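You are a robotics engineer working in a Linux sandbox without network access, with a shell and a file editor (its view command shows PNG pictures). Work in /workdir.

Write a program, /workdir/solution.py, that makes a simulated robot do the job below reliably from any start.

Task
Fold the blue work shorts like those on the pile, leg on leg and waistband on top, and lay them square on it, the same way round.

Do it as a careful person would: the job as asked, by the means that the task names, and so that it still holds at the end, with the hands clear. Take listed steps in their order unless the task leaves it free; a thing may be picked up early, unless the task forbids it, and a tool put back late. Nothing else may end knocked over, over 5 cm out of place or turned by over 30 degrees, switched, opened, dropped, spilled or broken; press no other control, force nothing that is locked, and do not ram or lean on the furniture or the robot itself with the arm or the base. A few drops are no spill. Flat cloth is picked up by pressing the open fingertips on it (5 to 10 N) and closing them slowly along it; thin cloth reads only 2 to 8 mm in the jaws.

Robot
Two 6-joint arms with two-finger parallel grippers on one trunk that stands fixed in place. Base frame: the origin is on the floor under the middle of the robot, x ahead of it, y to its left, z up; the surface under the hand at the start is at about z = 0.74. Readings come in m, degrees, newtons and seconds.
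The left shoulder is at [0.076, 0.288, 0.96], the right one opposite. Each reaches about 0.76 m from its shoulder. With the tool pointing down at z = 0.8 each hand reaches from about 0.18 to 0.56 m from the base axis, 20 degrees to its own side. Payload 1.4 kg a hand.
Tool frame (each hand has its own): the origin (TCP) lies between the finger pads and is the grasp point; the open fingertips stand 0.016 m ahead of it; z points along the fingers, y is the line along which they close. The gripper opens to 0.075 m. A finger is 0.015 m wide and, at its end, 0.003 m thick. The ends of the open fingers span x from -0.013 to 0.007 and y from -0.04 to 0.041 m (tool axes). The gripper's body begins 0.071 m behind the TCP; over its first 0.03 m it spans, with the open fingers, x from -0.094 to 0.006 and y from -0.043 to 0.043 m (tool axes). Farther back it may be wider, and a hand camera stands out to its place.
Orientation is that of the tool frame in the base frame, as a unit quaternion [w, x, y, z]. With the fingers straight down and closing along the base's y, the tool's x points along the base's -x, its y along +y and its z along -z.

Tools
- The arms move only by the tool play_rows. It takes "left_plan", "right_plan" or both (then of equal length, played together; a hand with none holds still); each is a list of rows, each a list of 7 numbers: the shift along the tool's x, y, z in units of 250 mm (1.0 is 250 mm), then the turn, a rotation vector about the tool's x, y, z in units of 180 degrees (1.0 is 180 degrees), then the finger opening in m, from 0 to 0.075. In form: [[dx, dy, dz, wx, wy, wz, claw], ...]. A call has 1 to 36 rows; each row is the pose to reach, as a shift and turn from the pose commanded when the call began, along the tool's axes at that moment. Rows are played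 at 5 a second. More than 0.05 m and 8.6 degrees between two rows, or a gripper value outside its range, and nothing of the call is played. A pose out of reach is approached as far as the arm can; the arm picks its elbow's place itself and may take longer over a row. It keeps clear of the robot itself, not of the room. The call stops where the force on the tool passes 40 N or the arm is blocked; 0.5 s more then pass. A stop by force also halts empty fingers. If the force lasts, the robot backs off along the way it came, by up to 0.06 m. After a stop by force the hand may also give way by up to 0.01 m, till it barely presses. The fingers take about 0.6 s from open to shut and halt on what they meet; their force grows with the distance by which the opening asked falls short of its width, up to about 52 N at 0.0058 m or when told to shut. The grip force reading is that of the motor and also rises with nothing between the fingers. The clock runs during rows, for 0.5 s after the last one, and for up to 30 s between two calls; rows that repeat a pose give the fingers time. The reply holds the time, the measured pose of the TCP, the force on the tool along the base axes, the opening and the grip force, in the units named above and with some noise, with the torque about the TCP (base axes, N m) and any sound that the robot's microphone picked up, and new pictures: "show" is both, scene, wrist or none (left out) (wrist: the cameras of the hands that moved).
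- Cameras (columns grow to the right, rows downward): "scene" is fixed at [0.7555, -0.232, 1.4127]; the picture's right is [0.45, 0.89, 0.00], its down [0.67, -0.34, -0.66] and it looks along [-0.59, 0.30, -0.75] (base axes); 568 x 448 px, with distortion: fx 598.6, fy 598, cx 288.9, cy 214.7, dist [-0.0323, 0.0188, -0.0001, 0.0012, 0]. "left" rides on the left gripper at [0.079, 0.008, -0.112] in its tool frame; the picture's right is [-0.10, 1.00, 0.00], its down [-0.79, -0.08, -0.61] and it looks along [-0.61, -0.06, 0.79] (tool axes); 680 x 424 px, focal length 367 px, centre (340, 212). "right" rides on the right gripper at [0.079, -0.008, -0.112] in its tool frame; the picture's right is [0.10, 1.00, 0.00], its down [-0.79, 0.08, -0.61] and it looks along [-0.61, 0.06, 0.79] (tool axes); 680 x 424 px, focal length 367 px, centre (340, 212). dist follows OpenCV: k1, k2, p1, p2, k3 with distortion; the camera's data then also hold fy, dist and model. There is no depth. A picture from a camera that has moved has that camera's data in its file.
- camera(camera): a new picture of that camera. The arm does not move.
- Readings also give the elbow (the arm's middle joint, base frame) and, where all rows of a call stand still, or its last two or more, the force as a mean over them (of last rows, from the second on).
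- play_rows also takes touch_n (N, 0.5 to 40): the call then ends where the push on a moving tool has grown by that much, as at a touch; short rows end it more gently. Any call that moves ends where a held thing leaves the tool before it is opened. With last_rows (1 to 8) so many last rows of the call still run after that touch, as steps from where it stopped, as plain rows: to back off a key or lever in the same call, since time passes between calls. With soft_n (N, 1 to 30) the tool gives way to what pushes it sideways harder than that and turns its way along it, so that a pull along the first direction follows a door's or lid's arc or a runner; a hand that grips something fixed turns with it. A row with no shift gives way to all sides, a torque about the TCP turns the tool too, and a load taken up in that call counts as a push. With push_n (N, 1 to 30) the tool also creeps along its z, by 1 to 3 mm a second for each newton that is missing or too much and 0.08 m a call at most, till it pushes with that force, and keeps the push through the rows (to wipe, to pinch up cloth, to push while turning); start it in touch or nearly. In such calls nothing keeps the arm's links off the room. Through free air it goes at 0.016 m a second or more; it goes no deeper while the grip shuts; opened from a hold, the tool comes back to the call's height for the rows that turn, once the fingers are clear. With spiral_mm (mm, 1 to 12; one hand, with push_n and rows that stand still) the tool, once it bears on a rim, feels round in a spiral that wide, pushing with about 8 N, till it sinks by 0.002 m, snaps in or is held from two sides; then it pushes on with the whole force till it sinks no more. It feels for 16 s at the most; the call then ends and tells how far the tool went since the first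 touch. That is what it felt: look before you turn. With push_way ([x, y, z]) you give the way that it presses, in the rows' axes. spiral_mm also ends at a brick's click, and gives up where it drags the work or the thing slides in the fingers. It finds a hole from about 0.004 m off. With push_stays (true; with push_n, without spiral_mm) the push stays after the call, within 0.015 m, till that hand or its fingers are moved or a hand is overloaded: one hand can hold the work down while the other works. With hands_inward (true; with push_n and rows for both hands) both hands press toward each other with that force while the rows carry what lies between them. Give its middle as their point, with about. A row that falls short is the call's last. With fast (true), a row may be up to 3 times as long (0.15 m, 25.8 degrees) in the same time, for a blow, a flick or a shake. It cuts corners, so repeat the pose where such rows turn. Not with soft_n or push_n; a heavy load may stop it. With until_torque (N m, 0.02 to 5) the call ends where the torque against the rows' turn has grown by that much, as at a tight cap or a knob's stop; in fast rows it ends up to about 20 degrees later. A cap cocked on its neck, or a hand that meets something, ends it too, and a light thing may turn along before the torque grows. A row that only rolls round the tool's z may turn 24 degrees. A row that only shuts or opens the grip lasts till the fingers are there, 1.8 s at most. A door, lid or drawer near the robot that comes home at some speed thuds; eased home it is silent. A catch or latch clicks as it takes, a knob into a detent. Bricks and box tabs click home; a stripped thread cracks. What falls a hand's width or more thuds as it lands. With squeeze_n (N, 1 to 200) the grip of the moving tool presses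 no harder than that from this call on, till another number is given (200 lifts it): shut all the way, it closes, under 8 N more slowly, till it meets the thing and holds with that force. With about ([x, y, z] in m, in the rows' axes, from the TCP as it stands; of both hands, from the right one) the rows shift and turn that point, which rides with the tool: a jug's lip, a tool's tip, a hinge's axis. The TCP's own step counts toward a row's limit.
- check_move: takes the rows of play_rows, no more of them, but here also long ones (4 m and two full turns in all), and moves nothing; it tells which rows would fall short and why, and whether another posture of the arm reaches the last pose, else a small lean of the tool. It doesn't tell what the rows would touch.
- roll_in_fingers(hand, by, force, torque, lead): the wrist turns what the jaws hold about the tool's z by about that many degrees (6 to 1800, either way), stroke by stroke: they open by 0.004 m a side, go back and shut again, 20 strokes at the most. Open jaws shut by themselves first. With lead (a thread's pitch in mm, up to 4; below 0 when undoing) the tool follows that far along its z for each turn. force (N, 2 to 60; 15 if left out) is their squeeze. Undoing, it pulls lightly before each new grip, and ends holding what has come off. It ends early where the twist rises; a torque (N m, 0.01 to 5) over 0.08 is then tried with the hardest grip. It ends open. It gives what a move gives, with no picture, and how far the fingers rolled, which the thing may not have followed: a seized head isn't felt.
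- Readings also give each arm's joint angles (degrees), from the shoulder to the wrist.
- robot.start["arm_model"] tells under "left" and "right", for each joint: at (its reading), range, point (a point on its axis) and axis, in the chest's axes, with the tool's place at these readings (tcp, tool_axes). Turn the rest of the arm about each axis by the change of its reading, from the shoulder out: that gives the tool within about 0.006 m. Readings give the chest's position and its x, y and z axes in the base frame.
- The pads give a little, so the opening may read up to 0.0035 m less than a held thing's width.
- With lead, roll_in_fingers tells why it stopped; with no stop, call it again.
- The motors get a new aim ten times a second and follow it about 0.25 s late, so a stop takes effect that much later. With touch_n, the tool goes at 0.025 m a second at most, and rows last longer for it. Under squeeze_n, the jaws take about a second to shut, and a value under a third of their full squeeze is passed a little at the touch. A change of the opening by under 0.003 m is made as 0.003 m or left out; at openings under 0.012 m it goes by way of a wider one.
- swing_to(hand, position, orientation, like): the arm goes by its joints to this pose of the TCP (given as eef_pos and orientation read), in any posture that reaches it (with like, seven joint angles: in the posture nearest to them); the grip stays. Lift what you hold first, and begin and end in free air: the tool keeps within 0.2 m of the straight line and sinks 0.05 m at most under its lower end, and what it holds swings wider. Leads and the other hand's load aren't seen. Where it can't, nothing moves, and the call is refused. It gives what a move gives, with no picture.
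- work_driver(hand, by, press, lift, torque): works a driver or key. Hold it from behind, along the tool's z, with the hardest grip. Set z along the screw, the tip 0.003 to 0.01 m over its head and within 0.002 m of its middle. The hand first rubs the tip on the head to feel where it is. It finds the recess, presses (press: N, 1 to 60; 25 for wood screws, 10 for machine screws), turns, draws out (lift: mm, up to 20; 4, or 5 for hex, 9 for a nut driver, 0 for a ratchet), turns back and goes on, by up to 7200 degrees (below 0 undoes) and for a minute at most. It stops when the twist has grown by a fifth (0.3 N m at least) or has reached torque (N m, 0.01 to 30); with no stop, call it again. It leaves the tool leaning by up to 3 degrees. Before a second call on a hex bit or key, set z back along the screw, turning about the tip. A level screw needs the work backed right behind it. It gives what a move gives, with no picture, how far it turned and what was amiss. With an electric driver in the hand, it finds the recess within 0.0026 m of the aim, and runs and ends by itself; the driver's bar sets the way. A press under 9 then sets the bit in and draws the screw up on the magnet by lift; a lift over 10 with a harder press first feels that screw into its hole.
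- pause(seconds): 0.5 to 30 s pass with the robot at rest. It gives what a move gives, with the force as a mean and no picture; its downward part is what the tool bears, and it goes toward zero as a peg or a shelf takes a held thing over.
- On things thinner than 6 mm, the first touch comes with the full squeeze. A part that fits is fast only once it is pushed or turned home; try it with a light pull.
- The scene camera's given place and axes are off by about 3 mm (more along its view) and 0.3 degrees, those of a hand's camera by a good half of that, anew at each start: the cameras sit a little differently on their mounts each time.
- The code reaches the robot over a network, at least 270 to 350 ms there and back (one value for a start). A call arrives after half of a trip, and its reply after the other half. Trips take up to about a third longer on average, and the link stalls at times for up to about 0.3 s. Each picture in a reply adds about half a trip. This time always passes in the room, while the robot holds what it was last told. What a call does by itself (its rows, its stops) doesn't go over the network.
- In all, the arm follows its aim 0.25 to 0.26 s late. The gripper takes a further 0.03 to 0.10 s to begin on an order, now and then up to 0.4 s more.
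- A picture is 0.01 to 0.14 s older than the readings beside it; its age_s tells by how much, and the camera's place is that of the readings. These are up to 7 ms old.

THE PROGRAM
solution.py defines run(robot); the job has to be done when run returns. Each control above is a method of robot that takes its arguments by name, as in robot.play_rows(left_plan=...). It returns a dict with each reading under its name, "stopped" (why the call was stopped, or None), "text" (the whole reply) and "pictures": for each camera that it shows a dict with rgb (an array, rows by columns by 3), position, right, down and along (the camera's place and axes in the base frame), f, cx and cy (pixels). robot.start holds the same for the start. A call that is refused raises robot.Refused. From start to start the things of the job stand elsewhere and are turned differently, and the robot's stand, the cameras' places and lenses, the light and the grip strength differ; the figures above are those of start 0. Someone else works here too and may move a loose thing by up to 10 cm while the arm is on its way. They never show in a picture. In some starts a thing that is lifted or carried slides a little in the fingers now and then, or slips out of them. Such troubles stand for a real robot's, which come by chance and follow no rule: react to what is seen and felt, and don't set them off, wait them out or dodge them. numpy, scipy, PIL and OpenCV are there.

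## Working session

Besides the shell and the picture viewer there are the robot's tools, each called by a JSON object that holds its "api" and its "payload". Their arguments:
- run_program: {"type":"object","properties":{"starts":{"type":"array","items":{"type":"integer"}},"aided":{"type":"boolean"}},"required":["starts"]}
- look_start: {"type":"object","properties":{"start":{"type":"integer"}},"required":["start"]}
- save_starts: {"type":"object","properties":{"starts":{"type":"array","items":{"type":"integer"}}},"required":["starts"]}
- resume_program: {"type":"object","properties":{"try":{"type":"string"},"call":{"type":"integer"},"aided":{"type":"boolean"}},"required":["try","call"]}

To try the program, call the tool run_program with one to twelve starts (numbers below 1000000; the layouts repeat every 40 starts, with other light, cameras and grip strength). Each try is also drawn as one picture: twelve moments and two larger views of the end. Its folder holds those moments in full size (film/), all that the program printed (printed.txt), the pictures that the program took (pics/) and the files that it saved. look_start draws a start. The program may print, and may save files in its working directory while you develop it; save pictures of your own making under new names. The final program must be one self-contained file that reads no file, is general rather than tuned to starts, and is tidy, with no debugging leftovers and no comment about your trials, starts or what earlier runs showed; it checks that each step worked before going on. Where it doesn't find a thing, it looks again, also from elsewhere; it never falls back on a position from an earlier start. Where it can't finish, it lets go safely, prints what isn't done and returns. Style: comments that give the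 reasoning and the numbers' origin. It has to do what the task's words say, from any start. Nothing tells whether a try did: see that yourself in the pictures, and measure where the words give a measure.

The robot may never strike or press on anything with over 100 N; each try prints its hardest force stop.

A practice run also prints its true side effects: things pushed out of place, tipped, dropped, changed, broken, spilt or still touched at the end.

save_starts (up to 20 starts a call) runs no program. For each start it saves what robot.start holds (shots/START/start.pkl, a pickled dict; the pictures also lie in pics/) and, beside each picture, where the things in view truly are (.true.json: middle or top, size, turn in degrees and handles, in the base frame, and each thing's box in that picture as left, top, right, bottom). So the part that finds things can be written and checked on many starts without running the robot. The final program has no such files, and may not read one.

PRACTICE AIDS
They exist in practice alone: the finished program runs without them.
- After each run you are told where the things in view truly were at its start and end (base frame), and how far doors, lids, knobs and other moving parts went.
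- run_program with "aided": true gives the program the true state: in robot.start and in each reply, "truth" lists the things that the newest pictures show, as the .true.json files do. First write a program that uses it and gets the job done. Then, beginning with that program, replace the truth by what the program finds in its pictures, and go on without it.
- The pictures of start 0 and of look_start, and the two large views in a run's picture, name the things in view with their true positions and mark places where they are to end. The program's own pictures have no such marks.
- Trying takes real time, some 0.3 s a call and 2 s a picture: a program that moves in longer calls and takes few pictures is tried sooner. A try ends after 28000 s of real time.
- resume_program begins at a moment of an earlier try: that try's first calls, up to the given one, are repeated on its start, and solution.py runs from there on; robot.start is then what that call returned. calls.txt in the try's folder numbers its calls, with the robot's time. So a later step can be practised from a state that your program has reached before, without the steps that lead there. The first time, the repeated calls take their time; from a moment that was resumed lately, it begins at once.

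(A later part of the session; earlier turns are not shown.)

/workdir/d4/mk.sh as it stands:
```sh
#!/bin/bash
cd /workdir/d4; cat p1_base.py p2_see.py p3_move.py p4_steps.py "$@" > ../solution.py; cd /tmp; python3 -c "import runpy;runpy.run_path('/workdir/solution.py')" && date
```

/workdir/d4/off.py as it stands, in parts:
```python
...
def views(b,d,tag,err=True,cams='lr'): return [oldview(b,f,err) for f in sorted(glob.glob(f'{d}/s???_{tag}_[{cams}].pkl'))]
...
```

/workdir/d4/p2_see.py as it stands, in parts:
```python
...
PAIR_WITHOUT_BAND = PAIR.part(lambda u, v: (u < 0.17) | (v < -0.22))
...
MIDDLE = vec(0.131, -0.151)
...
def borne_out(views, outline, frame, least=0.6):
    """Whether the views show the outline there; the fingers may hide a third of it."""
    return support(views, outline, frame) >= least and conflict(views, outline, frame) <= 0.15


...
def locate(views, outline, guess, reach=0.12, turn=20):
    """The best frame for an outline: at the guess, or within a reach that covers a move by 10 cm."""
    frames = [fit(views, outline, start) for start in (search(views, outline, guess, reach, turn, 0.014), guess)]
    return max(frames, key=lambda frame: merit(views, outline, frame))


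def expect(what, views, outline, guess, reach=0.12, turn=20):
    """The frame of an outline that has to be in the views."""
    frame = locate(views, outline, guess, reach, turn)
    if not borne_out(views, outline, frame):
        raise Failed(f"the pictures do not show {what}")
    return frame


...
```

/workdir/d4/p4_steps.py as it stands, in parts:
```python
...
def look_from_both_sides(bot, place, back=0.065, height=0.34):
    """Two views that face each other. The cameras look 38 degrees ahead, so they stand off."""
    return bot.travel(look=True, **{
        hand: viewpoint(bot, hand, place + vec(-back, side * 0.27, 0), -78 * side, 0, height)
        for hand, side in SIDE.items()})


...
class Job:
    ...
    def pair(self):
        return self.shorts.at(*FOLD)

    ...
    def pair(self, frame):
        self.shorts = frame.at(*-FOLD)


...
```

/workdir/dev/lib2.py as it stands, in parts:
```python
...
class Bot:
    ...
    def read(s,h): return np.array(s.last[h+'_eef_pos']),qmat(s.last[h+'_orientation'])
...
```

```bash
cd /workdir/d4; cat p4_steps.py
```

```text
# ---------------------------------------------------------------- skills

# Out of the way: 0.2 m above the table, each hand on its own side.
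PARKED = {hand: Way(vec(0.3, 0.36 * side, 0.95), pointing_down(-65 * side, 3), 0.0)
          for hand, side in SIDE.items()}

# Pinched cloth lies double in the jaws and reads about 2 mm a layer; empty jaws read 0.
# These are the least readings for a grip on one layer and on a whole folded edge.
ONE_LAYER, ALL_LAYERS = 0.0012, 0.0048


def resting(place, axes, gap, height):
    """The fingertips' middle when their lowest edge is at a height above the table."""
    return vec(place[0], place[1], TABLE + height + 0.01 * abs(axes[2, 0]) + gap / 2 * abs(axes[2, 1]))


def reach(bot, hand, tip, axes, gap=None, heading=None):
    return Way(tip, bot.arms[hand].reaching(tip, axes, heading), gap)


def viewpoint(bot, hand, place, heading, tilt=0.0, height=0.34):
    """The pose that puts a hand's camera over a place; shut fingers hide least.

    Views that measure keep the hand upright or leaning back: leaning out by some 20 degrees,
    it may point degrees away from where the calibration has it.
    """
    axes = pointing_down(heading, tilt)
    return reach(bot, hand, vec(place[0], place[1], TABLE + height) - axes @ bot.lens[hand], axes, 0.0)


def look_from_both_sides(bot, place, back=0.065, height=0.34):
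    """Two views that face each other. The cameras look 38 degrees ahead, so they stand off."""
    return bot.travel(look=True, **{
        hand: viewpoint(bot, hand, place + vec(-back, side * 0.27, 0), -78 * side, 0, height)
        for hand, side in SIDE.items()})


def look_down(bot, place, swing=70):
    """Two steep views by the right hand, turned so that its fingers hide different parts.

    From above, an error in the height of a thick thing hardly shifts its outline.
    """
    arm, views = bot.arms["right"], []
    bearing, now = arm.bearing(place), heading_of(-bot.goal["right"].axes[:, 0])
    inward = min(0.05, arm.distance(place) - 0.28)
    for heading in sorted((bearing - swing, bearing + swing), key=lambda h: abs(h - now)):
        spot = place - inward * toward(bearing) - 0.1 * toward(heading)
        views += bot.travel(look=True, right=viewpoint(bot, "right", spot, heading, -22, 0.43))
    return views


def pinch(bot, hand, thing, place, axes, gap, shift, force, depth, least, lift=0.03, edge=None):
    """Press the open fingertips on the cloth, shut them along it, and lift.

    The thing (outline and frame) is checked once more from just above, as it may have been
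    moved meanwhile; where millimetres count, the place follows an edge as seen from there.
    With a shift of half the gap while the jaws shut, one finger stands still and the other
    rakes the edge up to it. Depth is the cloth's thickness.
    """
    press, (outline, frame) = up(-force), thing
    views = bot.travel(look=True, **{hand: Way(resting(place, axes, gap, depth + 0.06), axes, gap)})
    if conflict(views, outline, frame) > 0.3:   # lenient, as so near a view holds little of the outline
        raise Failed("the cloth is no longer where it was seen")
    if edge:
        place = fit(views, edge, frame).placed(frame.local(place))
    bot.move(0.02, **{hand: [Way(resting(place, axes, gap, depth + 0.022)),
                             Way(resting(place, axes, gap, depth)), Way(force=press), Way()]})
    for _ in range(3):
        done = 1 - bot.gap(hand) / gap
        ways = [Way(resting(place + k * shift, axes, gap * (1 - k), depth), axes, gap * (1 - k), press)
                for k in np.arange(1, 9) / 8 if k > done + 0.05 or k == 1]
        try:
            bot.move(**{hand: ways + [Way()]})
            break
        except Failed:      # cloth that shifts between the closing jaws stops the call as a lost hold
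            continue
    bot.move(0.02, **{hand: [Way(gap=0.0, force=ZERO), Way(bot.goal[hand].tip + up(lift))]})
    if bot.gap(hand) < least:
        raise Failed(f"the pinch holds only {1000 * bot.gap(hand):.1f} mm of cloth")


def carry(bot, hand, ways, step=0.03):
    """Move held cloth, at 0.15 m a second so that it does not billow, and check the hold."""
    bot.move(step, **{hand: ways})
    if bot.gap(hand) < ONE_LAYER:
        raise Failed("the cloth slipped out of the fingers")


def gliding(bot, hand, start, end, heading, turn, gap, force, height):
    """A pose above the cloth, and waypoints that press on it, slide it along and rise again.

    The fingertips grip the cloth better than the table does, whose drag is about 0.3 of
    the press. Open fingertips are two points, so they turn the cloth with them too.
    """
    along = (end - start) / (np.linalg.norm(end - start) + 0.005)
    ways = []
    for k in np.linspace(0, 1, 4):
        place, facing = start + k * (end - start), heading + k * turn
        farthest = resting(place, np.eye(3), 0, height + 0.03) + 0.01 * toward(facing)
        axes = bot.arms[hand].reaching(farthest, pointing_down(facing), facing)
        ways.append(Way(resting(place, axes, gap, height), axes, gap, up(-force) + 0.3 * force * along))
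    first, last = ways[0], ways[-1]
    above = first._replace(tip=first.tip + up(0.06), force=ZERO)
    return above, ([Way(first.tip), Way(force=up(-force))] + ways
                   + [Way(force=up(-force)), Way(force=ZERO), Way(last.tip + up(0.06))])


def glide(bot, hand, start, end, turn=0.0, gap=0.07, force=10):
    heading = bot.arms[hand].bearing((start + end) / 2) - turn / 2
    above, ways = gliding(bot, hand, start, end, heading, turn, gap, force, 0.008)
    bot.travel(**{hand: above})
    bot.move(0.025, **{hand: ways})


def let_go(bot):
    """Lower whatever is held, open, and take both hands up and aside."""
    for hand in HANDS:
        tip, axes, gap, _ = bot.goal[hand]
        ways = []
        if gap < 0.02 and bot.gap(hand) > ONE_LAYER:
            tip = vec(tip[0], tip[1], min(tip[2], TABLE + 0.06))
            ways += [reach(bot, hand, tip, axes)._replace(force=ZERO), Way(gap=0.04), Way()]
        if tip[2] < TABLE + 0.12:
            ways += [Way(force=ZERO), reach(bot, hand, vec(tip[0], tip[1], TABLE + 0.12), axes)]
        if ways:
            bot.move(0.03, **{hand: ways})
    bot.travel(**PARKED)


# ---------------------------------------------------------------- steps

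class Job:
    """What is known so far."""

    def __init__(self):
        self.shorts = None      # the frame that the shorts would have if they were unfolded
        self.folds = 0          # how many folds have been lifted: waist, leg, waistband
        self.pile = None        # the frame of the pile's top pair
        self.outlook = None     # how the pile was looked at
        self.before = None      # those views, without the new pair on it
        self.undone = set()     # what fell short without stopping the work

    @property
    def pair(self):
        return self.shorts.at(*FOLD)

    @pair.setter
    def pair(self, frame):
        self.shorts = frame.at(*-FOLD)


def survey(bot, job):
    """Find the flat shorts, and calibrate the arms on them from three unlike poses each."""
    def roughly(views):
        return search(views, FLAT, Frame((0.22, 0), 0), 0.24, 30, 0.03)     # anywhere within reach

    views = list(bot.first_views)
    for nearer in (0.0, 0.03, 0.05):
        middle = roughly(views)(0.25, 0)[1] / 2
        views = [] if nearer else views
        for x, y, z, heading, tilt in ((0.22, 0.22, 0.985, 0, -8), (0.42, 0.28, 0.955, -75, 0),
                                       (0.5, 0.22, 0.865, -10, 8)):
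            views += bot.move(look=True, **{
                hand: [reach(bot, hand, vec(x, middle + side * (y - nearer), z + nearer / 2),
                             pointing_down(side * heading, tilt), 0.075)] for hand, side in SIDE.items()})
        flat, errors = calibrate(views, roughly(views))
        if support(views, FLAT, flat) > 0.8:    # between them, the views see nearly all of the outline
            for hand in HANDS:
                bot.arms[hand].error = errors[hand]
                bot.goal[hand] = Way(*bot.fingertips(hand), 0.075, ZERO)
            job.shorts = flat
            return
    raise Failed("the pictures do not show the flat shorts")


def slide_to_left_hand(bot, job):
    """Slide the shorts, with both hands, to where the left hand reaches both hems' corners.

    The waistband then lies just inside the table's near edge. The left hand, which pulls,
    goes 12 mm farther, so that the cloth between the hands stays taut.
    """
    goal = Frame((0.19, 0.185), np.clip(job.shorts.heading, -8, 8) - 3)
    for _ in range(3):
        if np.linalg.norm(job.shorts.origin - goal.origin) > 0.05:
            above, ways = {}, {}
            for hand, spot, force, lead in (("left", (0.22, 0.2), 9, 0.012), ("right", (0.23, -0.13), 8, 0.0)):
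                start, end = job.shorts(*spot), goal(*spot) + lead * goal.v
                first, last = bot.arms[hand].bearing(start), bot.arms[hand].bearing(end)
                above[hand], ways[hand] = gliding(bot, hand, start, end, first, last - first, 0.05, force, 0.004)
            if conflict(bot.travel(look=True, **above), FLAT, job.shorts) > 0.2:
                raise Failed("the shorts are no longer where they were seen")
            job.shorts = goal
            bot.move(0.025, **ways)
        views = bot.travel(look=True, left=Way(goal(0.03, 0.15, 0.23), pointing_down(0, -6), 0.0),
                           right=Way(goal(0.06, -0.25, 0.23), pointing_down(25, -4), 0.0))
        job.shorts = expect("the waist", views, WAIST, locate(views, FLAT, job.shorts), 0, 0)
        if np.linalg.norm(job.shorts.origin - goal.origin) <= 0.05:
            return
    raise Failed("the shorts do not slide")


def fold_waist(bot, job):
    """Lay the waistband's left end on its right end.

    The end (v = 0.197) is raked 40 mm inward, so the grip lies about 0.155 m from the
    middle. On an arc flatter than a circle the cloth stays slack and drags nothing along.
    """
    waist = job.shorts
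    gap, axes = 0.04, pointing_down(waist.heading, -20)     # leaning back keeps the wrist off the trunk
    bot.travel(right=Way(vec(0.33, -0.25, 0.95), pointing_down(35)))
    pinch(bot, "left", (WAIST, waist), waist(0.022, 0.177), axes, gap, -gap / 2 * waist.v, 8, 0.003, ONE_LAYER)
    job.folds, radius = 1, 0.152
    arc = [waist(0.022 - 0.018 * k, radius * np.cos(k * np.pi) - 0.006 * k, 0.014 + 0.7 * radius * np.sin(k * np.pi))
           for k in np.arange(1, 7) / 6]
    carry(bot, "left", [reach(bot, "left", tip, axes, heading=-90) for tip in arc])

    # Leaving outward, low over the cloth, strokes the raked end flat again.
    tip, out = arc[-1], -waist.v
    axes = bot.arms["left"].reaching(tip + 0.05 * out + up(0.05), axes, -90)
    bot.move(0.025, left=[Way(tip + 0.012 * out, gap=0.03), Way(), Way(tip + 0.05 * out + up(0.004), axes),
                          Way(tip + 0.05 * out + up(0.07))])


def fold_leg(bot, job):
    """Lay the left hem's outer corner on the right one's."""
    waist, gap, inset = job.shorts, 0.045, 0.03

    # Folding the waist swings the left leg toward the robot by about 53 degrees.
    guess = waist.at(0.2, 0.245, 53).at(-LENGTH, -HEM_WIDTH)
    views = bot.travel(look=True, left=Way(guess(0.44, 0.28, 0.13), pointing_down(guess.heading), 0.075),
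                       right=viewpoint(bot, "right", waist(0.2, -0.41), waist.heading + 80))
    corner = expect("the left hem's corner", views[:1], HEM_CORNER, guess, 0.1, 25)
    job.shorts = leg = expect("the right leg", views[1:], LEGS, waist, 0.1, 15)
    bot.travel(right=PARKED["right"])
    pinch(bot, "left", (HEM_CORNER, corner), corner(LENGTH - inset, HEM_WIDTH - gap / 2),
          pointing_down(corner.heading), gap, ZERO, 12, 0.002, ONE_LAYER)
    job.folds = 2

    # The way arches over the crotch, so the leg hangs slack until it is spread at the end.
    # The pinch has gathered a gap's width of cloth; 8 mm more make up for the slack.
    start = resting(bot.goal["left"].tip, np.eye(3), 0, 0.014)
    end = leg(LENGTH - inset, -HEM_WIDTH + gap - 0.008, 0.014)
    middle, top = (start + end) / 2, waist(0.27, -0.03, 0.16)
    job.undone.add("spreading the upper leg")   # if dropped, it may lie crumpled inside the outline, unseen
    carry(bot, "left", [
        reach(bot, "left", middle + (start - middle) * np.cos(k * np.pi) + (top - middle) * np.sin(k * np.pi),
              pointing_down(corner.heading + (leg.heading - corner.heading) * min(1, 1.3 * k)))
        for k in np.arange(1, 9) / 8], 0.035)
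    job.undone.remove("spreading the upper leg")
    clear = end - 0.03 * leg.v + vec(-0.012, 0, 0.004)
    bot.move(0.025, left=[Way(end - 0.008 * leg.v, gap=0.03), Way(),
                          reach(bot, "left", clear, pointing_down(leg.heading)), Way(clear + vec(-0.03, 0.02, 0.07))])
    job.shorts = expect("leg on leg", look_from_both_sides(bot, leg(0.26, -0.14)), HALF, leg)


def smooth_hem(bot, job):
    """Brush the upper leg outward over its side seam, too lightly to move the lower one."""
    for start, end in (((0.43, -0.24), (0.455, -0.34)), ((0.33, -0.235), (0.335, -0.325))):
        glide(bot, "right", job.shorts(*start), job.shorts(*end), gap=0.0, force=0.5)
    bot.travel(right=PARKED["right"])


def fold_band(bot, job):
    """Carry the waistband over the legs, to where it lies in the pairs on the pile."""
    # The hand must stand beyond x = 0.26 m to close along the shorts, so they go ahead a little.
    half = job.shorts
    ahead = max(0.01, 0.26 - half(0, -0.1)[0])
    glide(bot, "left", half(0.3, -0.14), half(0.3 + ahead, -0.14), gap=0.05, force=8)
    job.shorts = half.at(ahead, 0)
    views = look_from_both_sides(bot, job.shorts(0.2, -0.13))
    job.shorts = half = expect("leg on leg", views, HALF, job.shorts)
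    band = fit(views, BAND, half)

    # The near finger rakes both layers of the band up to the far one, which stands 80 mm
    # from the edge. Lifted high and drawn back, the cloth hangs square below the hand, and
    # the hems, 0.4 m of cloth ahead, slide in within reach.
    gap, held, high = 0.07, 0.08, 0.2
    axes = pointing_down(half.heading - 90)
    place = band(held - gap / 2, -0.11)
    across = half.local(place)[1]
    back = (0.25 - half(0, across)[0]) / half.u[0]
    aside = across + 0.14 * (0.14 - back)       # slightly leftward, or the legs would swing round
    legs = half.at(back + 0.4 - held - LENGTH, 0.02)
    bot.travel(right=viewpoint(bot, "right", legs(0.23, -0.47), legs.heading + 90, 0, 0.37))
    pinch(bot, "left", (BAND, band), place, axes, gap, gap / 2 * half.u, 16, 0.004, ALL_LAYERS, 0.04)
    job.shorts, job.folds = legs, 3

    def through(frame, points):
        return [reach(bot, "left", frame(u, v, z), lean(tilt, frame.heading) @ axes, heading=frame.heading)
                for u, v, z, tilt in points]

    carry(bot, "left", through(half, [(held + 0.02, across, 0.7 * high, 0),
                                      (min(held, back + 0.05), (across + aside) / 2, high, 0), (back, aside, high, 0)]))
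    views = bot.move(look=True, right=[Way()])
    if not borne_out(views, LEGS, locate(views, LEGS, legs, 0.08)):
        views += bot.travel(look=True, right=viewpoint(bot, "right", legs(0.33, -0.42), legs.heading + 20, -5, 0.4))
    job.shorts = legs = expect("the hems", views, LEGS, legs, 0.08)

    # Where the band lands decides where the fold forms: 68 mm beyond the hems, as on the pile.
    land, v = LENGTH + 0.068 - held, -0.097
    carry(bot, "left", through(legs, [(land - 0.2, v, 0.97 * high, 0), (land - 0.1, v, 0.8 * high, -5),
                                      (land - 0.03, v, 0.45 * high, -10), (land, v, 0.03, -15)]))
    opened, lifted = through(legs, [(land + 0.01, v, 0.028, -10), (land + 0.01, v, 0.1, 0)])
    bot.move(0.02, left=[opened._replace(gap=0.035), Way(), lifted])


def unroll_band(bot, job):
    """Turn out the band, which the pinch has left rolled up, and see that it lies flat.

    The shut fingers, leaning 25 degrees, skim the pair at 16 mm, just over its four layers.
    They catch only the roll and tip it forward. If they drag the whole pair along instead,
    it is slid back, and the next stroke runs 5 mm higher.
    """
    def look():
        views = look_from_both_sides(bot, job.pair(*MIDDLE))
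        job.pair = expect("the folded pair", views, PAIR_WITHOUT_BAND, job.pair, 0.18, 30)
        return views

    lip = np.array([[(0.232, v, 0.015) for v in np.arange(-0.16, -0.025, 0.005)]])  # along a flat band's middle
    look()
    home, spare = job.pair, 0.0
    for across in (-0.1, -0.06, -0.14):
        pair = job.pair
        axes = lean(25, pair.heading) @ pointing_down(pair.heading - 90)
        ways = [reach(bot, "left", pair(u, across, z + spare), axes, 0.0, pair.heading)
                for u, z in ((0.06, 0.1), (0.07, 0.017), (0.17, 0.016), (0.28, 0.022), (0.28, 0.09))]
        bot.travel(left=ways[0])
        bot.move(0.02, left=ways[1:])
        flat = np.mean(evidence(look(), job.pair.placed(lip)) < 0) < 0.1
        if np.linalg.norm(job.pair.origin - home.origin) > 0.04:
            start, turn = job.pair(0.06, -0.15), home.heading - job.pair.heading
            job.pair, spare = home, spare + 0.005
            glide(bot, "left", start, home(0.06, -0.15), turn)
            look()
        if flat:        # a pat closes the band's open end
            return glide(bot, "left", job.pair(0.24, -0.13), job.pair(0.24, -0.13), gap=0.075, force=3)
    job.undone.add("getting the waistband quite flat")


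def find_pile(bot, job):
    """Search the table's right end, and measure the pile from views that are centred on it.

    The spots cover what the right hand reaches there. A partial fit, of 0.3 of the outline
    or more, centres the next look; with less the search goes on to the next spot.
    """
    for spot in ((0.4, -0.52), (0.45, -0.68), (0.35, -0.38)):
        pile = Frame(spot, 0).at(*-MIDDLE)
        for swing in (70, 70, 50):
            job.outlook = pile(*MIDDLE), swing
            job.before = look_down(bot, *job.outlook)
            pile = locate(job.before, PILE, pile, 0.18, 30)
            seen = support(job.before, PILE, pile)
            if seen > 0.65 and np.linalg.norm(pile(*MIDDLE) - job.outlook[0]) < 0.08:
                # The outline is that of the whole stack; its top pair lies 8 mm and 2.3 degrees off it.
                job.pile = Frame(pile(*MIDDLE + (0.008, -0.001)), pile.heading + 2.3).at(*-MIDDLE)
                return
            if seen < 0.3:
                break
    raise Failed("the pictures do not show the pile")


# Drawn by its near right corner, the pair trails behind the hand like a cart with a 0.19 m
# shaft. The way below, in the pile's frame, ends with a straight stretch just long enough
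# to swing it square, and needs less reach than a pull along the pile's diagonal would.
CORNER_START = (0.205, 0.07, 35)   # beside the pile, 7 cm clear of it: u, v and the pair's turn
CORNER_VIA = (0.262, -0.104)
CORNER_END = (0.021, -0.261)      # the pinch gathers 50 mm of the edge, which unrolls toward u = 0


def line_up(bot, job):
    """Slide the folded pair to its starting place beside the pile."""
    bot.travel(left=PARKED["left"])
    find_pile(bot, job)

    # The pinch needs a nearly upright hand, which reaches 0.49 m: by a far pile the pair starts nearer.
    u, v, turn = CORNER_START
    nearer = np.clip(bot.arms["right"].distance(job.pile(u, v)) - 0.49, 0, 0.04)
    goal = job.pile.at(u - nearer, v, turn).at(0, 0.279)
    for _ in range(3):
        # Pressed near its centre of weight it follows the hand, less up to 16 mm and 8 % of the
        # turn, as the cloth gives; on its way it also swings left by 7 degrees a metre.
        start, end = job.pair(0.09, -0.15), goal(0.09, -0.15)
        lag = (end - start) * 0.016 / max(np.linalg.norm(end - start), 0.16)
        turn, job.pair = goal.heading - job.pair.heading, goal
        glide(bot, "right", start, end + lag, 1.08 * turn - 7 * np.linalg.norm(end - start))
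        views = look_down(bot, goal(*MIDDLE))
        job.pair = locate(views, PAIR, goal)
        if support(views, PAIR, job.pair) < 0.5 or conflict(views, PAIR, job.pair) > 0.2:
            job.pair = goal
            raise Failed("the pictures do not show the folded pair beside the pile")
        if conflict(views, PILE, job.pile) > 0.3:
            raise Failed("the pile is no longer where it was seen")
        # Roughly is enough here: the pull starts from where the pair is seen and swings it square.
        if np.linalg.norm(job.pair(*MIDDLE) - goal(*MIDDLE)) < 0.03 and abs(job.pair.heading - goal.heading) < 10:
            return
    raise Failed("the folded pair does not slide")


def pull_onto_pile(bot, job):
    """Pinch all layers at the near right corner and draw the pair onto the pile."""
    pair, pile, span = job.pair, job.pile, 0.06

    # The near finger stands on the table, 8 mm off the fold; the far one rakes toward it.
    # A lean of 10 degrees raises that one by the thickness of the pressed pair.
    place = pair(span / 2 - 0.008, -0.251)
    axes = lean(10, pair.heading) @ pointing_down(pair.heading - 88)
    axes = bot.arms["right"].reaching(place + up(0.06), axes, pair.heading)
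    pinch(bot, "right", (PAIR_WITHOUT_BAND, pair), place, axes, span / -axes[2, 2], -span / 2 * pair.u,
          10, 0.002, ALL_LAYERS, edge=NEAR_CORNER)

    # A pair that starts nearer swings farther round; a bow in the last stretch makes up for it.
    via, end, turned = pile(*CORNER_VIA), pile(*CORNER_END, 0.05), pair.heading - pile.heading
    nearer = CORNER_START[0] - pile.local(pair(0, -0.279))[0]
    bow = via + 0.6 * (end - via) + 0.55 * nearer * toward(pile.heading - 55)

    # At 85 mm the corner clears the pile; lifted much higher, the hem would hang and tuck under.
    # The fingers lean along the cloth, so that it leaves them without a kink.
    for place, height, turn, tilt in ((bot.goal["right"].tip, 0.085, turned, 30), (via, 0.085, turned, 30),
                                      (bow, 0.08, 0.3 * turned, 30), (end, 0.05, 0, 15)):
        axes = lean(tilt, pile.heading + turn) @ pointing_down(pile.heading + turn - 85)
        carry(bot, "right", [reach(bot, "right", vec(place[0], place[1], TABLE + height), axes)])

    # The cloth's drag holds the soft arm back by 1 to 3 cm; the reading tells by how much.
    end = end + (end - bot.fingertips("right")[0]) * (1, 1, 0)
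    carry(bot, "right", [reach(bot, "right", end, axes)])

    # Backing out before rising lays the gathered edge down instead of lifting it.
    opened, drawn, lifted = (reach(bot, "right", end - by * pile.u + up(z), axes, 0.035)
                             for by, z in ((0.01, 0.004), (0.045, 0.01), (0.045, 0.08)))
    bot.move(0.02, right=[opened, Way(), drawn, lifted])


def check_result(bot, job):
    """Compare the pile's outline with what it was: the task allows 2.5 cm at the edges."""
    views = look_down(bot, *job.outlook)
    top = fit(views, ON_PILE, job.pile, (0.05, 0.04, 0.03, 0.02, 0.015, 0.012, 0.012), job.before)
    if not borne_out(views, ON_PILE, top, 0.5):     # part of the border is that of the lower pairs
        raise Failed("the pictures do not show the pair on the pile")
    edges = job.pile.local(top.placed(np.c_[PAIR.points, PAIR.foot]))[:, :2]
    off = np.abs(np.r_[edges.min(0) - PAIR.points.min(0), edges.max(0) - PAIR.points.max(0)]).max()
    if off > 0.025:
        raise Failed(f"the pair lies {100 * off:.1f} cm off the pile's edges")


# ---------------------------------------------------------------- the job

STEPS = ((survey, "finding the shorts"),
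         (slide_to_left_hand, "sliding them within reach"),
         (fold_waist, "folding the waist"),
         (fold_leg, "laying leg on leg"),
         (smooth_hem, "smoothing the hem"),
         (fold_band, "folding the waistband over"),
         (unroll_band, "flattening the waistband"),
         (line_up, "sliding the pair to the pile"),
         (pull_onto_pile, "laying it on the pile"),
         (check_result, "getting it square"))

# How the shorts can lie between steps: the folds, the outline, its place in the shorts' frame, and
# the first and the last of the steps that can go on from there. The least specific comes last.
STAGES = ((3, PAIR_WITHOUT_BAND, FOLD, 6, 7), (2, HALF, ZERO[:2], 4, 5), (0, FLAT, ZERO[:2], 1, 1),
          (1, WAIST_FOLDED, ZERO[:2], 3, 3))


def take_stock(bot, job, failed):
    """After a failed step, look from up to six places how the shorts lie; gives the next step."""
    if job.shorts is None:
        return failed
    views = []
    for back, height in ((0.065, 0.36), (0.15, 0.4), (0.0, 0.3)):
        views += look_from_both_sides(bot, job.shorts(0.33, -0.12), back, height)
        best = 0.3, job.shorts      # a likelier fit than this centres the next look
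        for folds, outline, place, first, last in STAGES:
            if folds > job.folds:   # with their left half behind a hand, flat shorts look folded
                continue
            frame = locate(views, outline, job.shorts.at(*place), 0.18, 45)
            if borne_out(views, outline, frame):
                job.shorts, job.folds = frame.at(*-place), folds
                return int(np.clip(failed, first, last))
            best = max(best, (merit(views, outline, frame), frame.at(*-place)), key=lambda pair: pair[0])
        job.shorts = best[1]
    raise Failed("the pictures show no stage of the folding to go on from")


def finish(bot):
    """Clear the hands. A move that is stopped backs off by itself, so it is worth repeating."""
    for _ in range(3):
        try:
            return let_go(bot)
        except Failed as trouble:
            print(f"Trouble while clearing the hands: {trouble}.")


def run(robot):
    """Take the steps in turn. After a failure, let go, look afresh and go on, four times at most."""
    bot, job, step, retries = Bot(robot), Job(), 0, 4
    while step < len(STEPS):
        action, name = STEPS[step]
        try:
            action(bot, job)
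            step += 1
        except Failed as trouble:
            print(f"Trouble while {name}: {trouble}.")
            if action is check_result or retries == 0:
                break
            retries -= 1
            finish(bot)
            try:
                step = take_stock(bot, job, step)
            except Failed as trouble:
                print(f"Giving up: {trouble}.")
                break
    finish(bot)
    undone = sorted(job.undone) + [name for _, name in STEPS[step:]]
    print(f"Not done: {', '.join(undone)}." if undone else "The shorts are folded and lie square on the pile.")
```

```bash
cd /workdir/d4; mkdir -p old10; cp p?_*.py old10/; python3 - <<'E'
s=open('p4_steps.py').read()
s=s.replace("CORNER_END = (0.021, -0.261) ","CORNER_END = (0.021, -0.258) ")
old='''        views = look_from_both_sides(bot, job.pair(*MIDDLE))
        job.pair = expect("the folded pair", views, PAIR_WITHOUT_BAND, job.pair, 0.18, 30)
'''
new='''        views = look_from_both_sides(bot, job.pair(*MIDDLE))    # a rolled band hides more of the outline
        job.pair = expect("the folded pair", views, PAIR_WITHOUT_BAND, job.pair, 0.18, 30, least=0.5)
'''
assert old in s
s=s.replace(old,new)
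open('p4_steps.py','w').write(s)
s=open('p2_see.py').read()
old='''def expect(what, views, outline, guess, reach=0.12, turn=20):
    """The frame of an outline that has to be in the views."""
    frame = locate(views, outline, guess, reach, turn)
    if not borne_out(views, outline, frame):
'''
new='''def expect(what, views, outline, guess, reach=0.12, turn=20, least=0.6):
    """The frame of an outline that has to be in the views."""
    frame = locate(views, outline, guess, reach, turn)
    if not borne_out(views, outline, frame, least):
'''
assert old in s
s=s.replace(old,new)
open('p2_see.py','w').write(s)
E
./mk.sh; python3 dry.py 19,35,32,18 2>&1 | tail -20; awk 'length>120' ../solution.py; cat p1_base.py p2_see.py
```

```text
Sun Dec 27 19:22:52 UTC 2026
start 19
The shorts are folded and lie square on the pile.
  clock 201 0
start 35
The shorts are folded and lie square on the pile.
  clock 191 0
start 32
The shorts are folded and lie square on the pile.
  clock 196 0
start 18
The shorts are folded and lie square on the pile.
  clock 190 0
"""Fold the blue work shorts like those on the pile and lay them square on it.

The shorts lie flat, waistband toward the robot, and the pile stands to their right.
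The left half is laid on the right half, first at the waist and then at the hem; the
waistband is carried over to the hems; the folded pair is drawn onto the pile by a corner.

Blue cloth stands out against the pale table, and each stage of the folding has a known
outline. Fitting that outline to the pictures tells both where the shorts are and whether
a step has worked. Lengths are in m, angles in degrees and forces in N unless noted.
"""
from collections import namedtuple

import cv2
import numpy as np
from scipy.ndimage import map_coordinates
from scipy.spatial import cKDTree
from scipy.spatial.transform import Rotation

HANDS = ("left", "right")
SIDE = {"left": 1, "right": -1}
TABLE = 0.74                      # height of the table top, from the task
ZERO = np.zeros(3)


class Failed(Exception):
    """A step did not work; the text says what was seen or felt."""


# ---------------------------------------------------------------- geometry

def vec(*values):
    return np.array(values, float)


def up(height):
    return vec(0, 0, height)


def rotation(vector):
    return cv2.Rodrigues(np.asarray(vector, float))[0]


def rotation_vector(matrix):
    return Rotation.from_matrix(matrix).as_rotvec()


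def about_z(degrees):
    return rotation(up(np.radians(degrees)))


def toward(heading):
    return about_z(heading)[:, 0]


def heading_of(vector):
    return np.degrees(np.arctan2(vector[1], vector[0]))


def lean(degrees, heading):
    """The turn that swings downward fingers out toward a heading."""
    return rotation(np.radians(degrees) * toward(heading - 90))


def pointing_down(heading, tilt=0.0):
    """Fingers down, closing across the heading; the hand's camera looks along it."""
    return lean(tilt, heading) @ about_z(heading) @ np.diag([-1.0, 1.0, -1.0])


class Frame:
    """A place and a heading on the table: u ahead, v to the left, z above the top."""

    def __init__(self, origin, heading):
        self.origin = vec(origin[0], origin[1], TABLE)
        self.heading = heading
        self.axes = about_z(heading)
        self.u, self.v = self.axes[:, 0], self.axes[:, 1]

    def __call__(self, u, v, z=0.0):
        return self.origin + self.axes @ vec(u, v, z)

    def local(self, points):
        return (points - self.origin) @ self.axes

    def placed(self, points):
        return self.origin + points @ self.axes.T

    def at(self, u, v, turn=0.0):
        return Frame(self(u, v), self.heading + turn)


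# ---------------------------------------------------------------- outlines

class Outline:
    """An outline as points 2 mm apart, with outward normals.

    A camera above the thing sees the top of its rim against the table, a camera
    beside it the foot of the rim, so each point has both heights.
    """

    def __init__(self, points, normals, top, foot):
        self.points, self.normals, self.top, self.foot = points, normals, top, foot
        self.tree = cKDTree(points)

    @classmethod
    def polygon(cls, corners):
        """From anticlockwise corners (u, v, top, foot) in mm."""
        ring = np.vstack([corners, corners[:1]]) / 1000
        run = np.r_[0, np.cumsum(np.linalg.norm(np.diff(ring[:, :2], axis=0), axis=1))]
        dense = np.stack([np.interp(np.arange(0, run[-1], 0.002), run, c) for c in ring.T], 1)
        along = np.roll(dense[:, :2], -1, 0) - np.roll(dense[:, :2], 1, 0)
        along /= np.linalg.norm(along, axis=1)[:, None]
        return cls(dense[:, :2], along[:, ::-1] * (1, -1), dense[:, 2], dense[:, 3])

    def part(self, wanted):
        keep = wanted(*self.points.T)
        return Outline(self.points[keep], self.normals[keep], self.top[keep], self.foot[keep])

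    def raised(self, height):
        return Outline(self.points, self.normals, self.top + height, self.foot + height)


# The garment's cut, measured in calibrated pictures. Its frame is at the middle of the
# waistband's edge, with u toward the hems. The left half (u, v, height in mm) runs from
# the crotch along the inner seam, the hem, the side seam and the waistband.
LEFT_HALF = vec((293, 1, 2), (299, 9, 2), (318, 17, 2), (474, 34, 3), (480, 44, 4), (480, 272, 4),
                (482, 304, 7), (480, 313, 7), (472, 315, 6), (314, 301, 4), (304, 297, 4),
                (287, 285, 4), (264, 284, 4), (230, 278, 4), (183, 265, 5), (150, 253, 5),
                (95, 228, 5), (44, 199, 5), (6, 197, 8), (0, 190, 7), (2, 150, 4))[:, [0, 1, 2, 2]]
RIGHT_HALF = LEFT_HALF[::-1] * (1, -1, 1, 1)
LENGTH, HEM_WIDTH = 0.48, 0.311   # from the waistband to the hems; from the middle to a hem's corner
FLAT = Outline.polygon(np.vstack([RIGHT_HALF, LEFT_HALF]))
WAIST = FLAT.part(lambda u, v: u < 0.14)
HEM_CORNER = FLAT.part(lambda u, v: (u > 0.38) & (v > 0.2))

# Leg on leg: the right half, twice as thick, with a fold from the crotch to the waistband.
HALF = Outline.polygon(np.vstack([RIGHT_HALF[:-2] * (1, 1, 0, 0) + (0, 0, 8, 3),
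                                  [(290, -4, 9, 4), (0, -4, 11, 6)]]))
LEGS = HALF.part(lambda u, v: u > 0.35)
BAND = HALF.part(lambda u, v: u < 0.14)
WAIST_FOLDED = HALF.part(lambda u, v: (u < 0.08) | (v < -0.15))   # whatever the left leg does

# A folded pair, measured on the pile. Its frame is at the near left corner, where both
# folds meet; the hems end at u = 194 mm and the waistband lies 68 mm beyond them.
PAIR = Outline.polygon(vec((0, 0, 18, 8), (0, -279, 18, 8), (30, -288, 12, 3), (194, -302, 8, 3),
                           (194, -212, 8, 3), (218, -190, 22, 8), (262, -188, 22, 6), (262, 0, 20, 6)))
PAIR_WITHOUT_BAND = PAIR.part(lambda u, v: (u < 0.17) | (v < -0.22))
NEAR_CORNER = PAIR.part(lambda u, v: (u < 0.12) & (v < -0.15))
MIDDLE = vec(0.131, -0.151)
FOLD = vec(LENGTH - 0.194, -0.005)          # the pair's frame in that of the unfolded shorts
PILE, ON_PILE = PAIR.raised(0.012), PAIR.raised(0.032)   # the pile is 32 mm high


# ---------------------------------------------------------------- seeing

class View:
    """One picture, reduced to cloth and table pixels and the rays along their border."""

    def __init__(self, picture, hand=None, pivot=None, lever=None):
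        self.hand, self.lever = hand, lever
        self.given = (np.array(picture["position"]),
                      np.array([picture["right"], picture["down"], picture["along"]]))
        self.pivot = self.given[0] if pivot is None else pivot
        self.position, self.axes = self.given
        self.focal = vec(picture["f"], picture.get("fy", picture["f"]))
        self.centre = vec(picture["cx"], picture["cy"])
        self.distortion = np.array(picture.get("dist", np.zeros(5)))

        # Blueness is a ratio, so shadows hardly change it: the cloth has over 0.2, the
        # table under 0. Brightness counts relative to the table's, as the light varies.
        image = cv2.GaussianBlur(picture["rgb"].astype(np.float32), (0, 0), 0.8)
        red, blue = image[..., 0], image[..., 2]
        blueness = (blue - red) / (blue + red + 8)
        table = np.percentile(np.r_[red[(blueness < 0.04) & (red > 110)], 140], 75)
        bare = (blueness < 0.04) & (red > 0.5 * table)
        grey = ((blueness < 0.17) & ~bare & (image.max(2) < 0.6 * table)).astype(np.uint8)
        robot = cv2.dilate(cv2.morphologyEx(grey, cv2.MORPH_OPEN, np.ones((5, 5))), np.ones((7, 7)))
        self.kind = ((blueness > 0.13) * 1.0 - bare).astype(np.float32) * (robot == 0)
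        pixels, outward = self._border(red, blue, blueness, table)
        self.border, self.beyond = self._rays(pixels), self._rays(pixels + 3 * outward)

    @staticmethod
    def _border(red, blue, blueness, table):
        """Sub-pixel points, and their outward directions, where cloth meets bright table.

        Where the dark fingers cover the cloth, the far side is not bright: that is no border.
        """
        cloth = (blueness > 0.13).astype(np.uint8)
        rim = np.argwhere(cloth > cv2.erode(cloth, np.ones((3, 3))))[::3]
        slope = np.stack(np.gradient(cv2.GaussianBlur(cloth.astype(np.float32), (0, 0), 2)), -1)
        outward = -slope[rim[:, 0], rim[:, 1]]
        outward /= np.linalg.norm(outward, axis=1)[:, None] + 1e-9
        steps = np.arange(-5, 5.1, 0.5)
        across = np.moveaxis(rim[:, None] + steps[:, None] * outward[:, None], -1, 0)
        tint, light, level = (map_coordinates(a, across, order=1, mode="nearest")
                              for a in (blueness, red, red - 0.8 * blue))
        middle = (level[:, 2] + level[:, -3]) / 2
        row, step = np.arange(len(rim)), np.argmax(level > middle[:, None], 1).clip(1)
        before, after = level[row, step - 1], level[row, step]
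        offset = steps[step - 1] + 0.5 * (middle - before) / (after - before + 1e-9)
        clean = ((tint[:, 0] > 0.15) & (tint[:, -1] < 0.02) & (np.abs(offset) < 3)
                 & (light[:, -1] > np.maximum(0.47 * table, 1.6 * light[:, 0])))
        return (rim + offset[:, None] * outward)[clean, ::-1], outward[clean, ::-1]

    def _rays(self, pixels):
        plane = (pixels - self.centre) / self.focal
        if len(plane):
            plane = cv2.undistortPoints(plane[:, None], np.eye(3), self.distortion)[:, 0]
        return np.c_[plane, np.ones(len(plane))]

    def _hit(self, rays, height):
        return self.position + rays * ((TABLE + height - self.position[2]) / rays[:, 2])[:, None]

    def correct(self, twist):
        """Turn the camera about its pivot and shift it, from the place that was given."""
        turn = rotation(twist[:3])
        self.position = self.pivot + turn @ (self.given[0] - self.pivot) + twist[3:]
        self.axes = self.given[1] @ turn.T

    def shows(self, points):
        """For a grid of points: 1 where cloth is seen, -1 where bare table, 0 where neither."""
        seen = (points - self.position) @ self.axes.T
        plane = seen[..., :2] / np.maximum(seen[..., 2:], 1e-3)
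        square = np.minimum((plane ** 2).sum(-1, keepdims=True), 1)
        plane = plane * (1 + self.distortion[0] * square + self.distortion[1] * square ** 2)
        pixel = np.clip(plane * self.focal + self.centre, -9, 9999).astype(np.float32)
        return cv2.remap(self.kind, pixel[..., 0], pixel[..., 1], cv2.INTER_NEAREST)

    def match(self, outline, frame, scale):
        """Pair the border with an outline.

        Gives for each border point where it lies, the direction in which its miss grows,
        the miss, a weight, and its outline point (-1 if over 5 mm from any). The weight
        falls off beyond the scale, and for far or slanting rays, which are less sure.
        """
        down = (self.border @ self.axes)[:, 2] < -0.2
        rays, beyond = self.border[down] @ self.axes, self.beyond[down] @ self.axes
        height = outline.top.mean()
        for _ in range(3):
            places = self._hit(rays, height)
            distance, nearest = outline.tree.query(frame.local(places)[:, :2])
            normals = outline.normals[nearest] @ frame.axes[:2, :2].T
            slant = -(normals * rays[:, :2]).sum(1) / rays[:, 2]
            used, height = height, np.where(slant > 0, outline.top[nearest], outline.foot[nearest])
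        facing = ((self._hit(beyond, used) - places)[:, :2] * normals).sum(1) > 0
        miss = ((frame.local(places)[:, :2] - outline.points[nearest]) * outline.normals[nearest]).sum(1)
        gradient = np.c_[normals, slant]
        noise = (np.linalg.norm(places - self.position, axis=1) / self.focal[0] * np.hypot(1, slant)
                 + 0.25 * np.abs(slant) * (outline.top - outline.foot)[nearest] + 0.0005)
        weight = facing / (1 + (distance / (scale + noise)) ** 2) ** 2 / (noise + scale / 2) ** 2 / 3
        return places, gradient, miss, weight, np.where(facing & (distance < 0.005 + noise), nearest, -1)


CELL = 0.005
GRID = np.stack(np.meshgrid(np.arange(0, 1.1, CELL), np.arange(-1.1, 1.0, CELL), [TABLE],
                            indexing="ij"), -1)[:, :, 0]


def evidence(views, points):
    """For a grid of points: 1 cloth, -1 bare, 0 unseen.

    Cloth can hide bare table but bare table cannot hide cloth, so it counts double.
    """
    seen = np.array([view.shows(points) for view in views])
    return np.sign((seen > 0).sum(0) - 2 * (seen < 0).sum(0))


def conflict(views, outline, frame, margin=0.025):
    """The share of the visible outline with bare table well inside or cloth well outside.

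    Seen at a slant, the rim covers a spot outside at one height, but not at both.
    """
    probes = [np.c_[outline.points + side * margin * outline.normals, height]
              for side, height in ((-1, outline.foot), (1, 0 * outline.top), (1, outline.top))]
    inside, low, high = evidence(views, frame.placed(np.array(probes)))
    outside = np.minimum(low, high)
    return np.sum((inside < 0) | (outside > 0)) / max(50, np.sum((inside != 0) | (outside != 0)))


def support(views, outline, frame):
    """The share of the outline, in 2 cm pieces, along which a border is seen."""
    hits = np.concatenate([view.match(outline, frame, 0.003)[4] for view in views])
    return len(np.unique(hits[hits >= 0] // 10)) / np.ceil(len(outline.points) / 10)


def merit(views, outline, frame):
    """How well the outline fits there, for choosing between frames."""
    return support(views, outline, frame) - conflict(views, outline, frame)


def borne_out(views, outline, frame, least=0.6):
    """Whether the views show the outline there; the fingers may hide a third of it."""
    return support(views, outline, frame) >= least and conflict(views, outline, frame) <= 0.15


def search(views, outline, guess, reach, turn, margin):
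    """The frame near a guess with most cloth just inside the outline and table just outside."""
    seen = evidence(views, GRID + up(outline.foot.mean()))
    middle = outline.points.mean(0)
    points, normals = outline.points[::6] - middle, outline.normals[::6]
    probes = np.vstack([points - margin * normals, points + margin * normals])
    wanted = np.repeat([1, -1], len(points))
    steps = np.arange(-reach, reach + 1e-6, margin / 2)
    centres = guess(*middle)[:2] + np.stack(np.meshgrid(steps, steps), -1).reshape(-1, 2)
    best = (-np.inf, guess)
    for heading in guess.heading + np.arange(-turn, turn + 1e-6, 2.5):
        spots = centres[:, None] + probes @ about_z(heading)[:2, :2].T
        cells = np.rint((spots - GRID[0, 0, :2]) / CELL).astype(int).clip(0, np.array(seen.shape) - 1)
        score = seen[cells[..., 0], cells[..., 1]] @ wanted
        if score.max() > best[0]:
            best = (score.max(), Frame(centres[score == score.max()].mean(0), heading).at(*-middle))
    return best[1]


def frame_slopes(places, gradient, frame):
    """How the misses change with the frame's shift along x and y and its turn."""
    return -np.c_[gradient[:, :2], np.cross(places - frame.origin, gradient)[:, 2]]


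def moved(frame, step):
    return Frame(frame.origin[:2] + step[:2], frame.heading + np.degrees(step[2]))


def fit(views, outline, frame, scales=(0.012, 0.008, 0.006, 0.004, 0.003, 0.003), before=None):
    """Refine a frame by Gauss-Newton on the border, trusting far-off points ever less.

    With views from before the thing was laid down, a border outside the outline counts
    only where it is new: an old one belongs to what lies underneath.
    """
    for scale in scales:
        normal, pull = np.diag(1 / vec(0.02, 0.02, 0.1) ** 2), np.zeros(3)
        for view in views:
            places, gradient, miss, weight, _ = view.match(outline, frame, scale)
            if before and len(places):
                old = min(before, key=lambda other: np.linalg.norm(other.position - view.position))
                new = old.shows((places - gradient * (0.005, 0.005, 0))[None])[0] < 0
                weight = weight * ((miss < 0) | new)
            slopes = frame_slopes(places, gradient, frame)
            normal += slopes.T @ (slopes * weight[:, None])
            pull += slopes.T @ (weight * miss)
        frame = moved(frame, -np.linalg.solve(normal, pull))
    return frame


def locate(views, outline, guess, reach=0.12, turn=20):
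    """The best frame for an outline: at the guess, or within a reach that covers a move by 10 cm."""
    frames = [fit(views, outline, start) for start in (search(views, outline, guess, reach, turn, 0.014), guess)]
    return max(frames, key=lambda frame: merit(views, outline, frame))


def expect(what, views, outline, guess, reach=0.12, turn=20, least=0.6):
    """The frame of an outline that has to be in the views."""
    frame = locate(views, outline, guess, reach, turn)
    if not borne_out(views, outline, frame, least):
        raise Failed(f"the pictures do not show {what}")
    return frame


def calibrate(views, frame):
    """Fit the flat shorts and both arms' errors to all views at once.

    The hands truly lie millimetres and degrees from their readings, too far for a pinch
    at an edge. The shorts serve as the calibration target. Unknown are their frame; for
    each arm six joint offsets and the camera's turn and shift on its mount; and a small
    error of each view. The spreads (rad, m) follow the errors that the task names.
    """
    arm = np.r_[0.008, 0.008, 0.008, 0.035, 0.025, 0.04, [0.003] * 3, [0.002] * 3]
    own = [np.repeat((0.002, 0.0008) if view.hand else (0.005, 0.003), 3) for view in views]
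    spread = np.concatenate([vec(0.1, 0.1, 0.3), arm, arm] + own)
    levers = np.zeros((len(views), 6, len(spread)))
    for i, view in enumerate(views):
        levers[i, :, 27 + 6 * i:33 + 6 * i] = np.eye(6)
        if view.hand:
            first = 3 + 12 * HANDS.index(view.hand)
            levers[i, :, first:first + 12] = view.lever
    state = np.zeros(len(spread))
    for scale in (0.03, 0.03, 0.02, 0.015, 0.01, 0.006, 0.004, 0.002, 0.0015, 0.0012, 0.0012):
        normal, pull = np.diag(1 / spread ** 2), state / spread ** 2
        for view, lever in zip(views, levers):
            view.correct(lever @ state)
            places, gradient, miss, weight, _ = view.match(FLAT, frame, scale)
            slopes = np.c_[np.cross(places - view.pivot, gradient), gradient] @ lever
            slopes[:, :3] = frame_slopes(places, gradient, frame)
            normal += slopes.T @ (slopes * weight[:, None])
            pull += slopes.T @ (weight * miss)
        state -= np.linalg.solve(normal, pull)
        frame, state[:3] = moved(frame, state[:3]), 0
    return frame, {"left": state[3:15], "right": state[15:27]}
```

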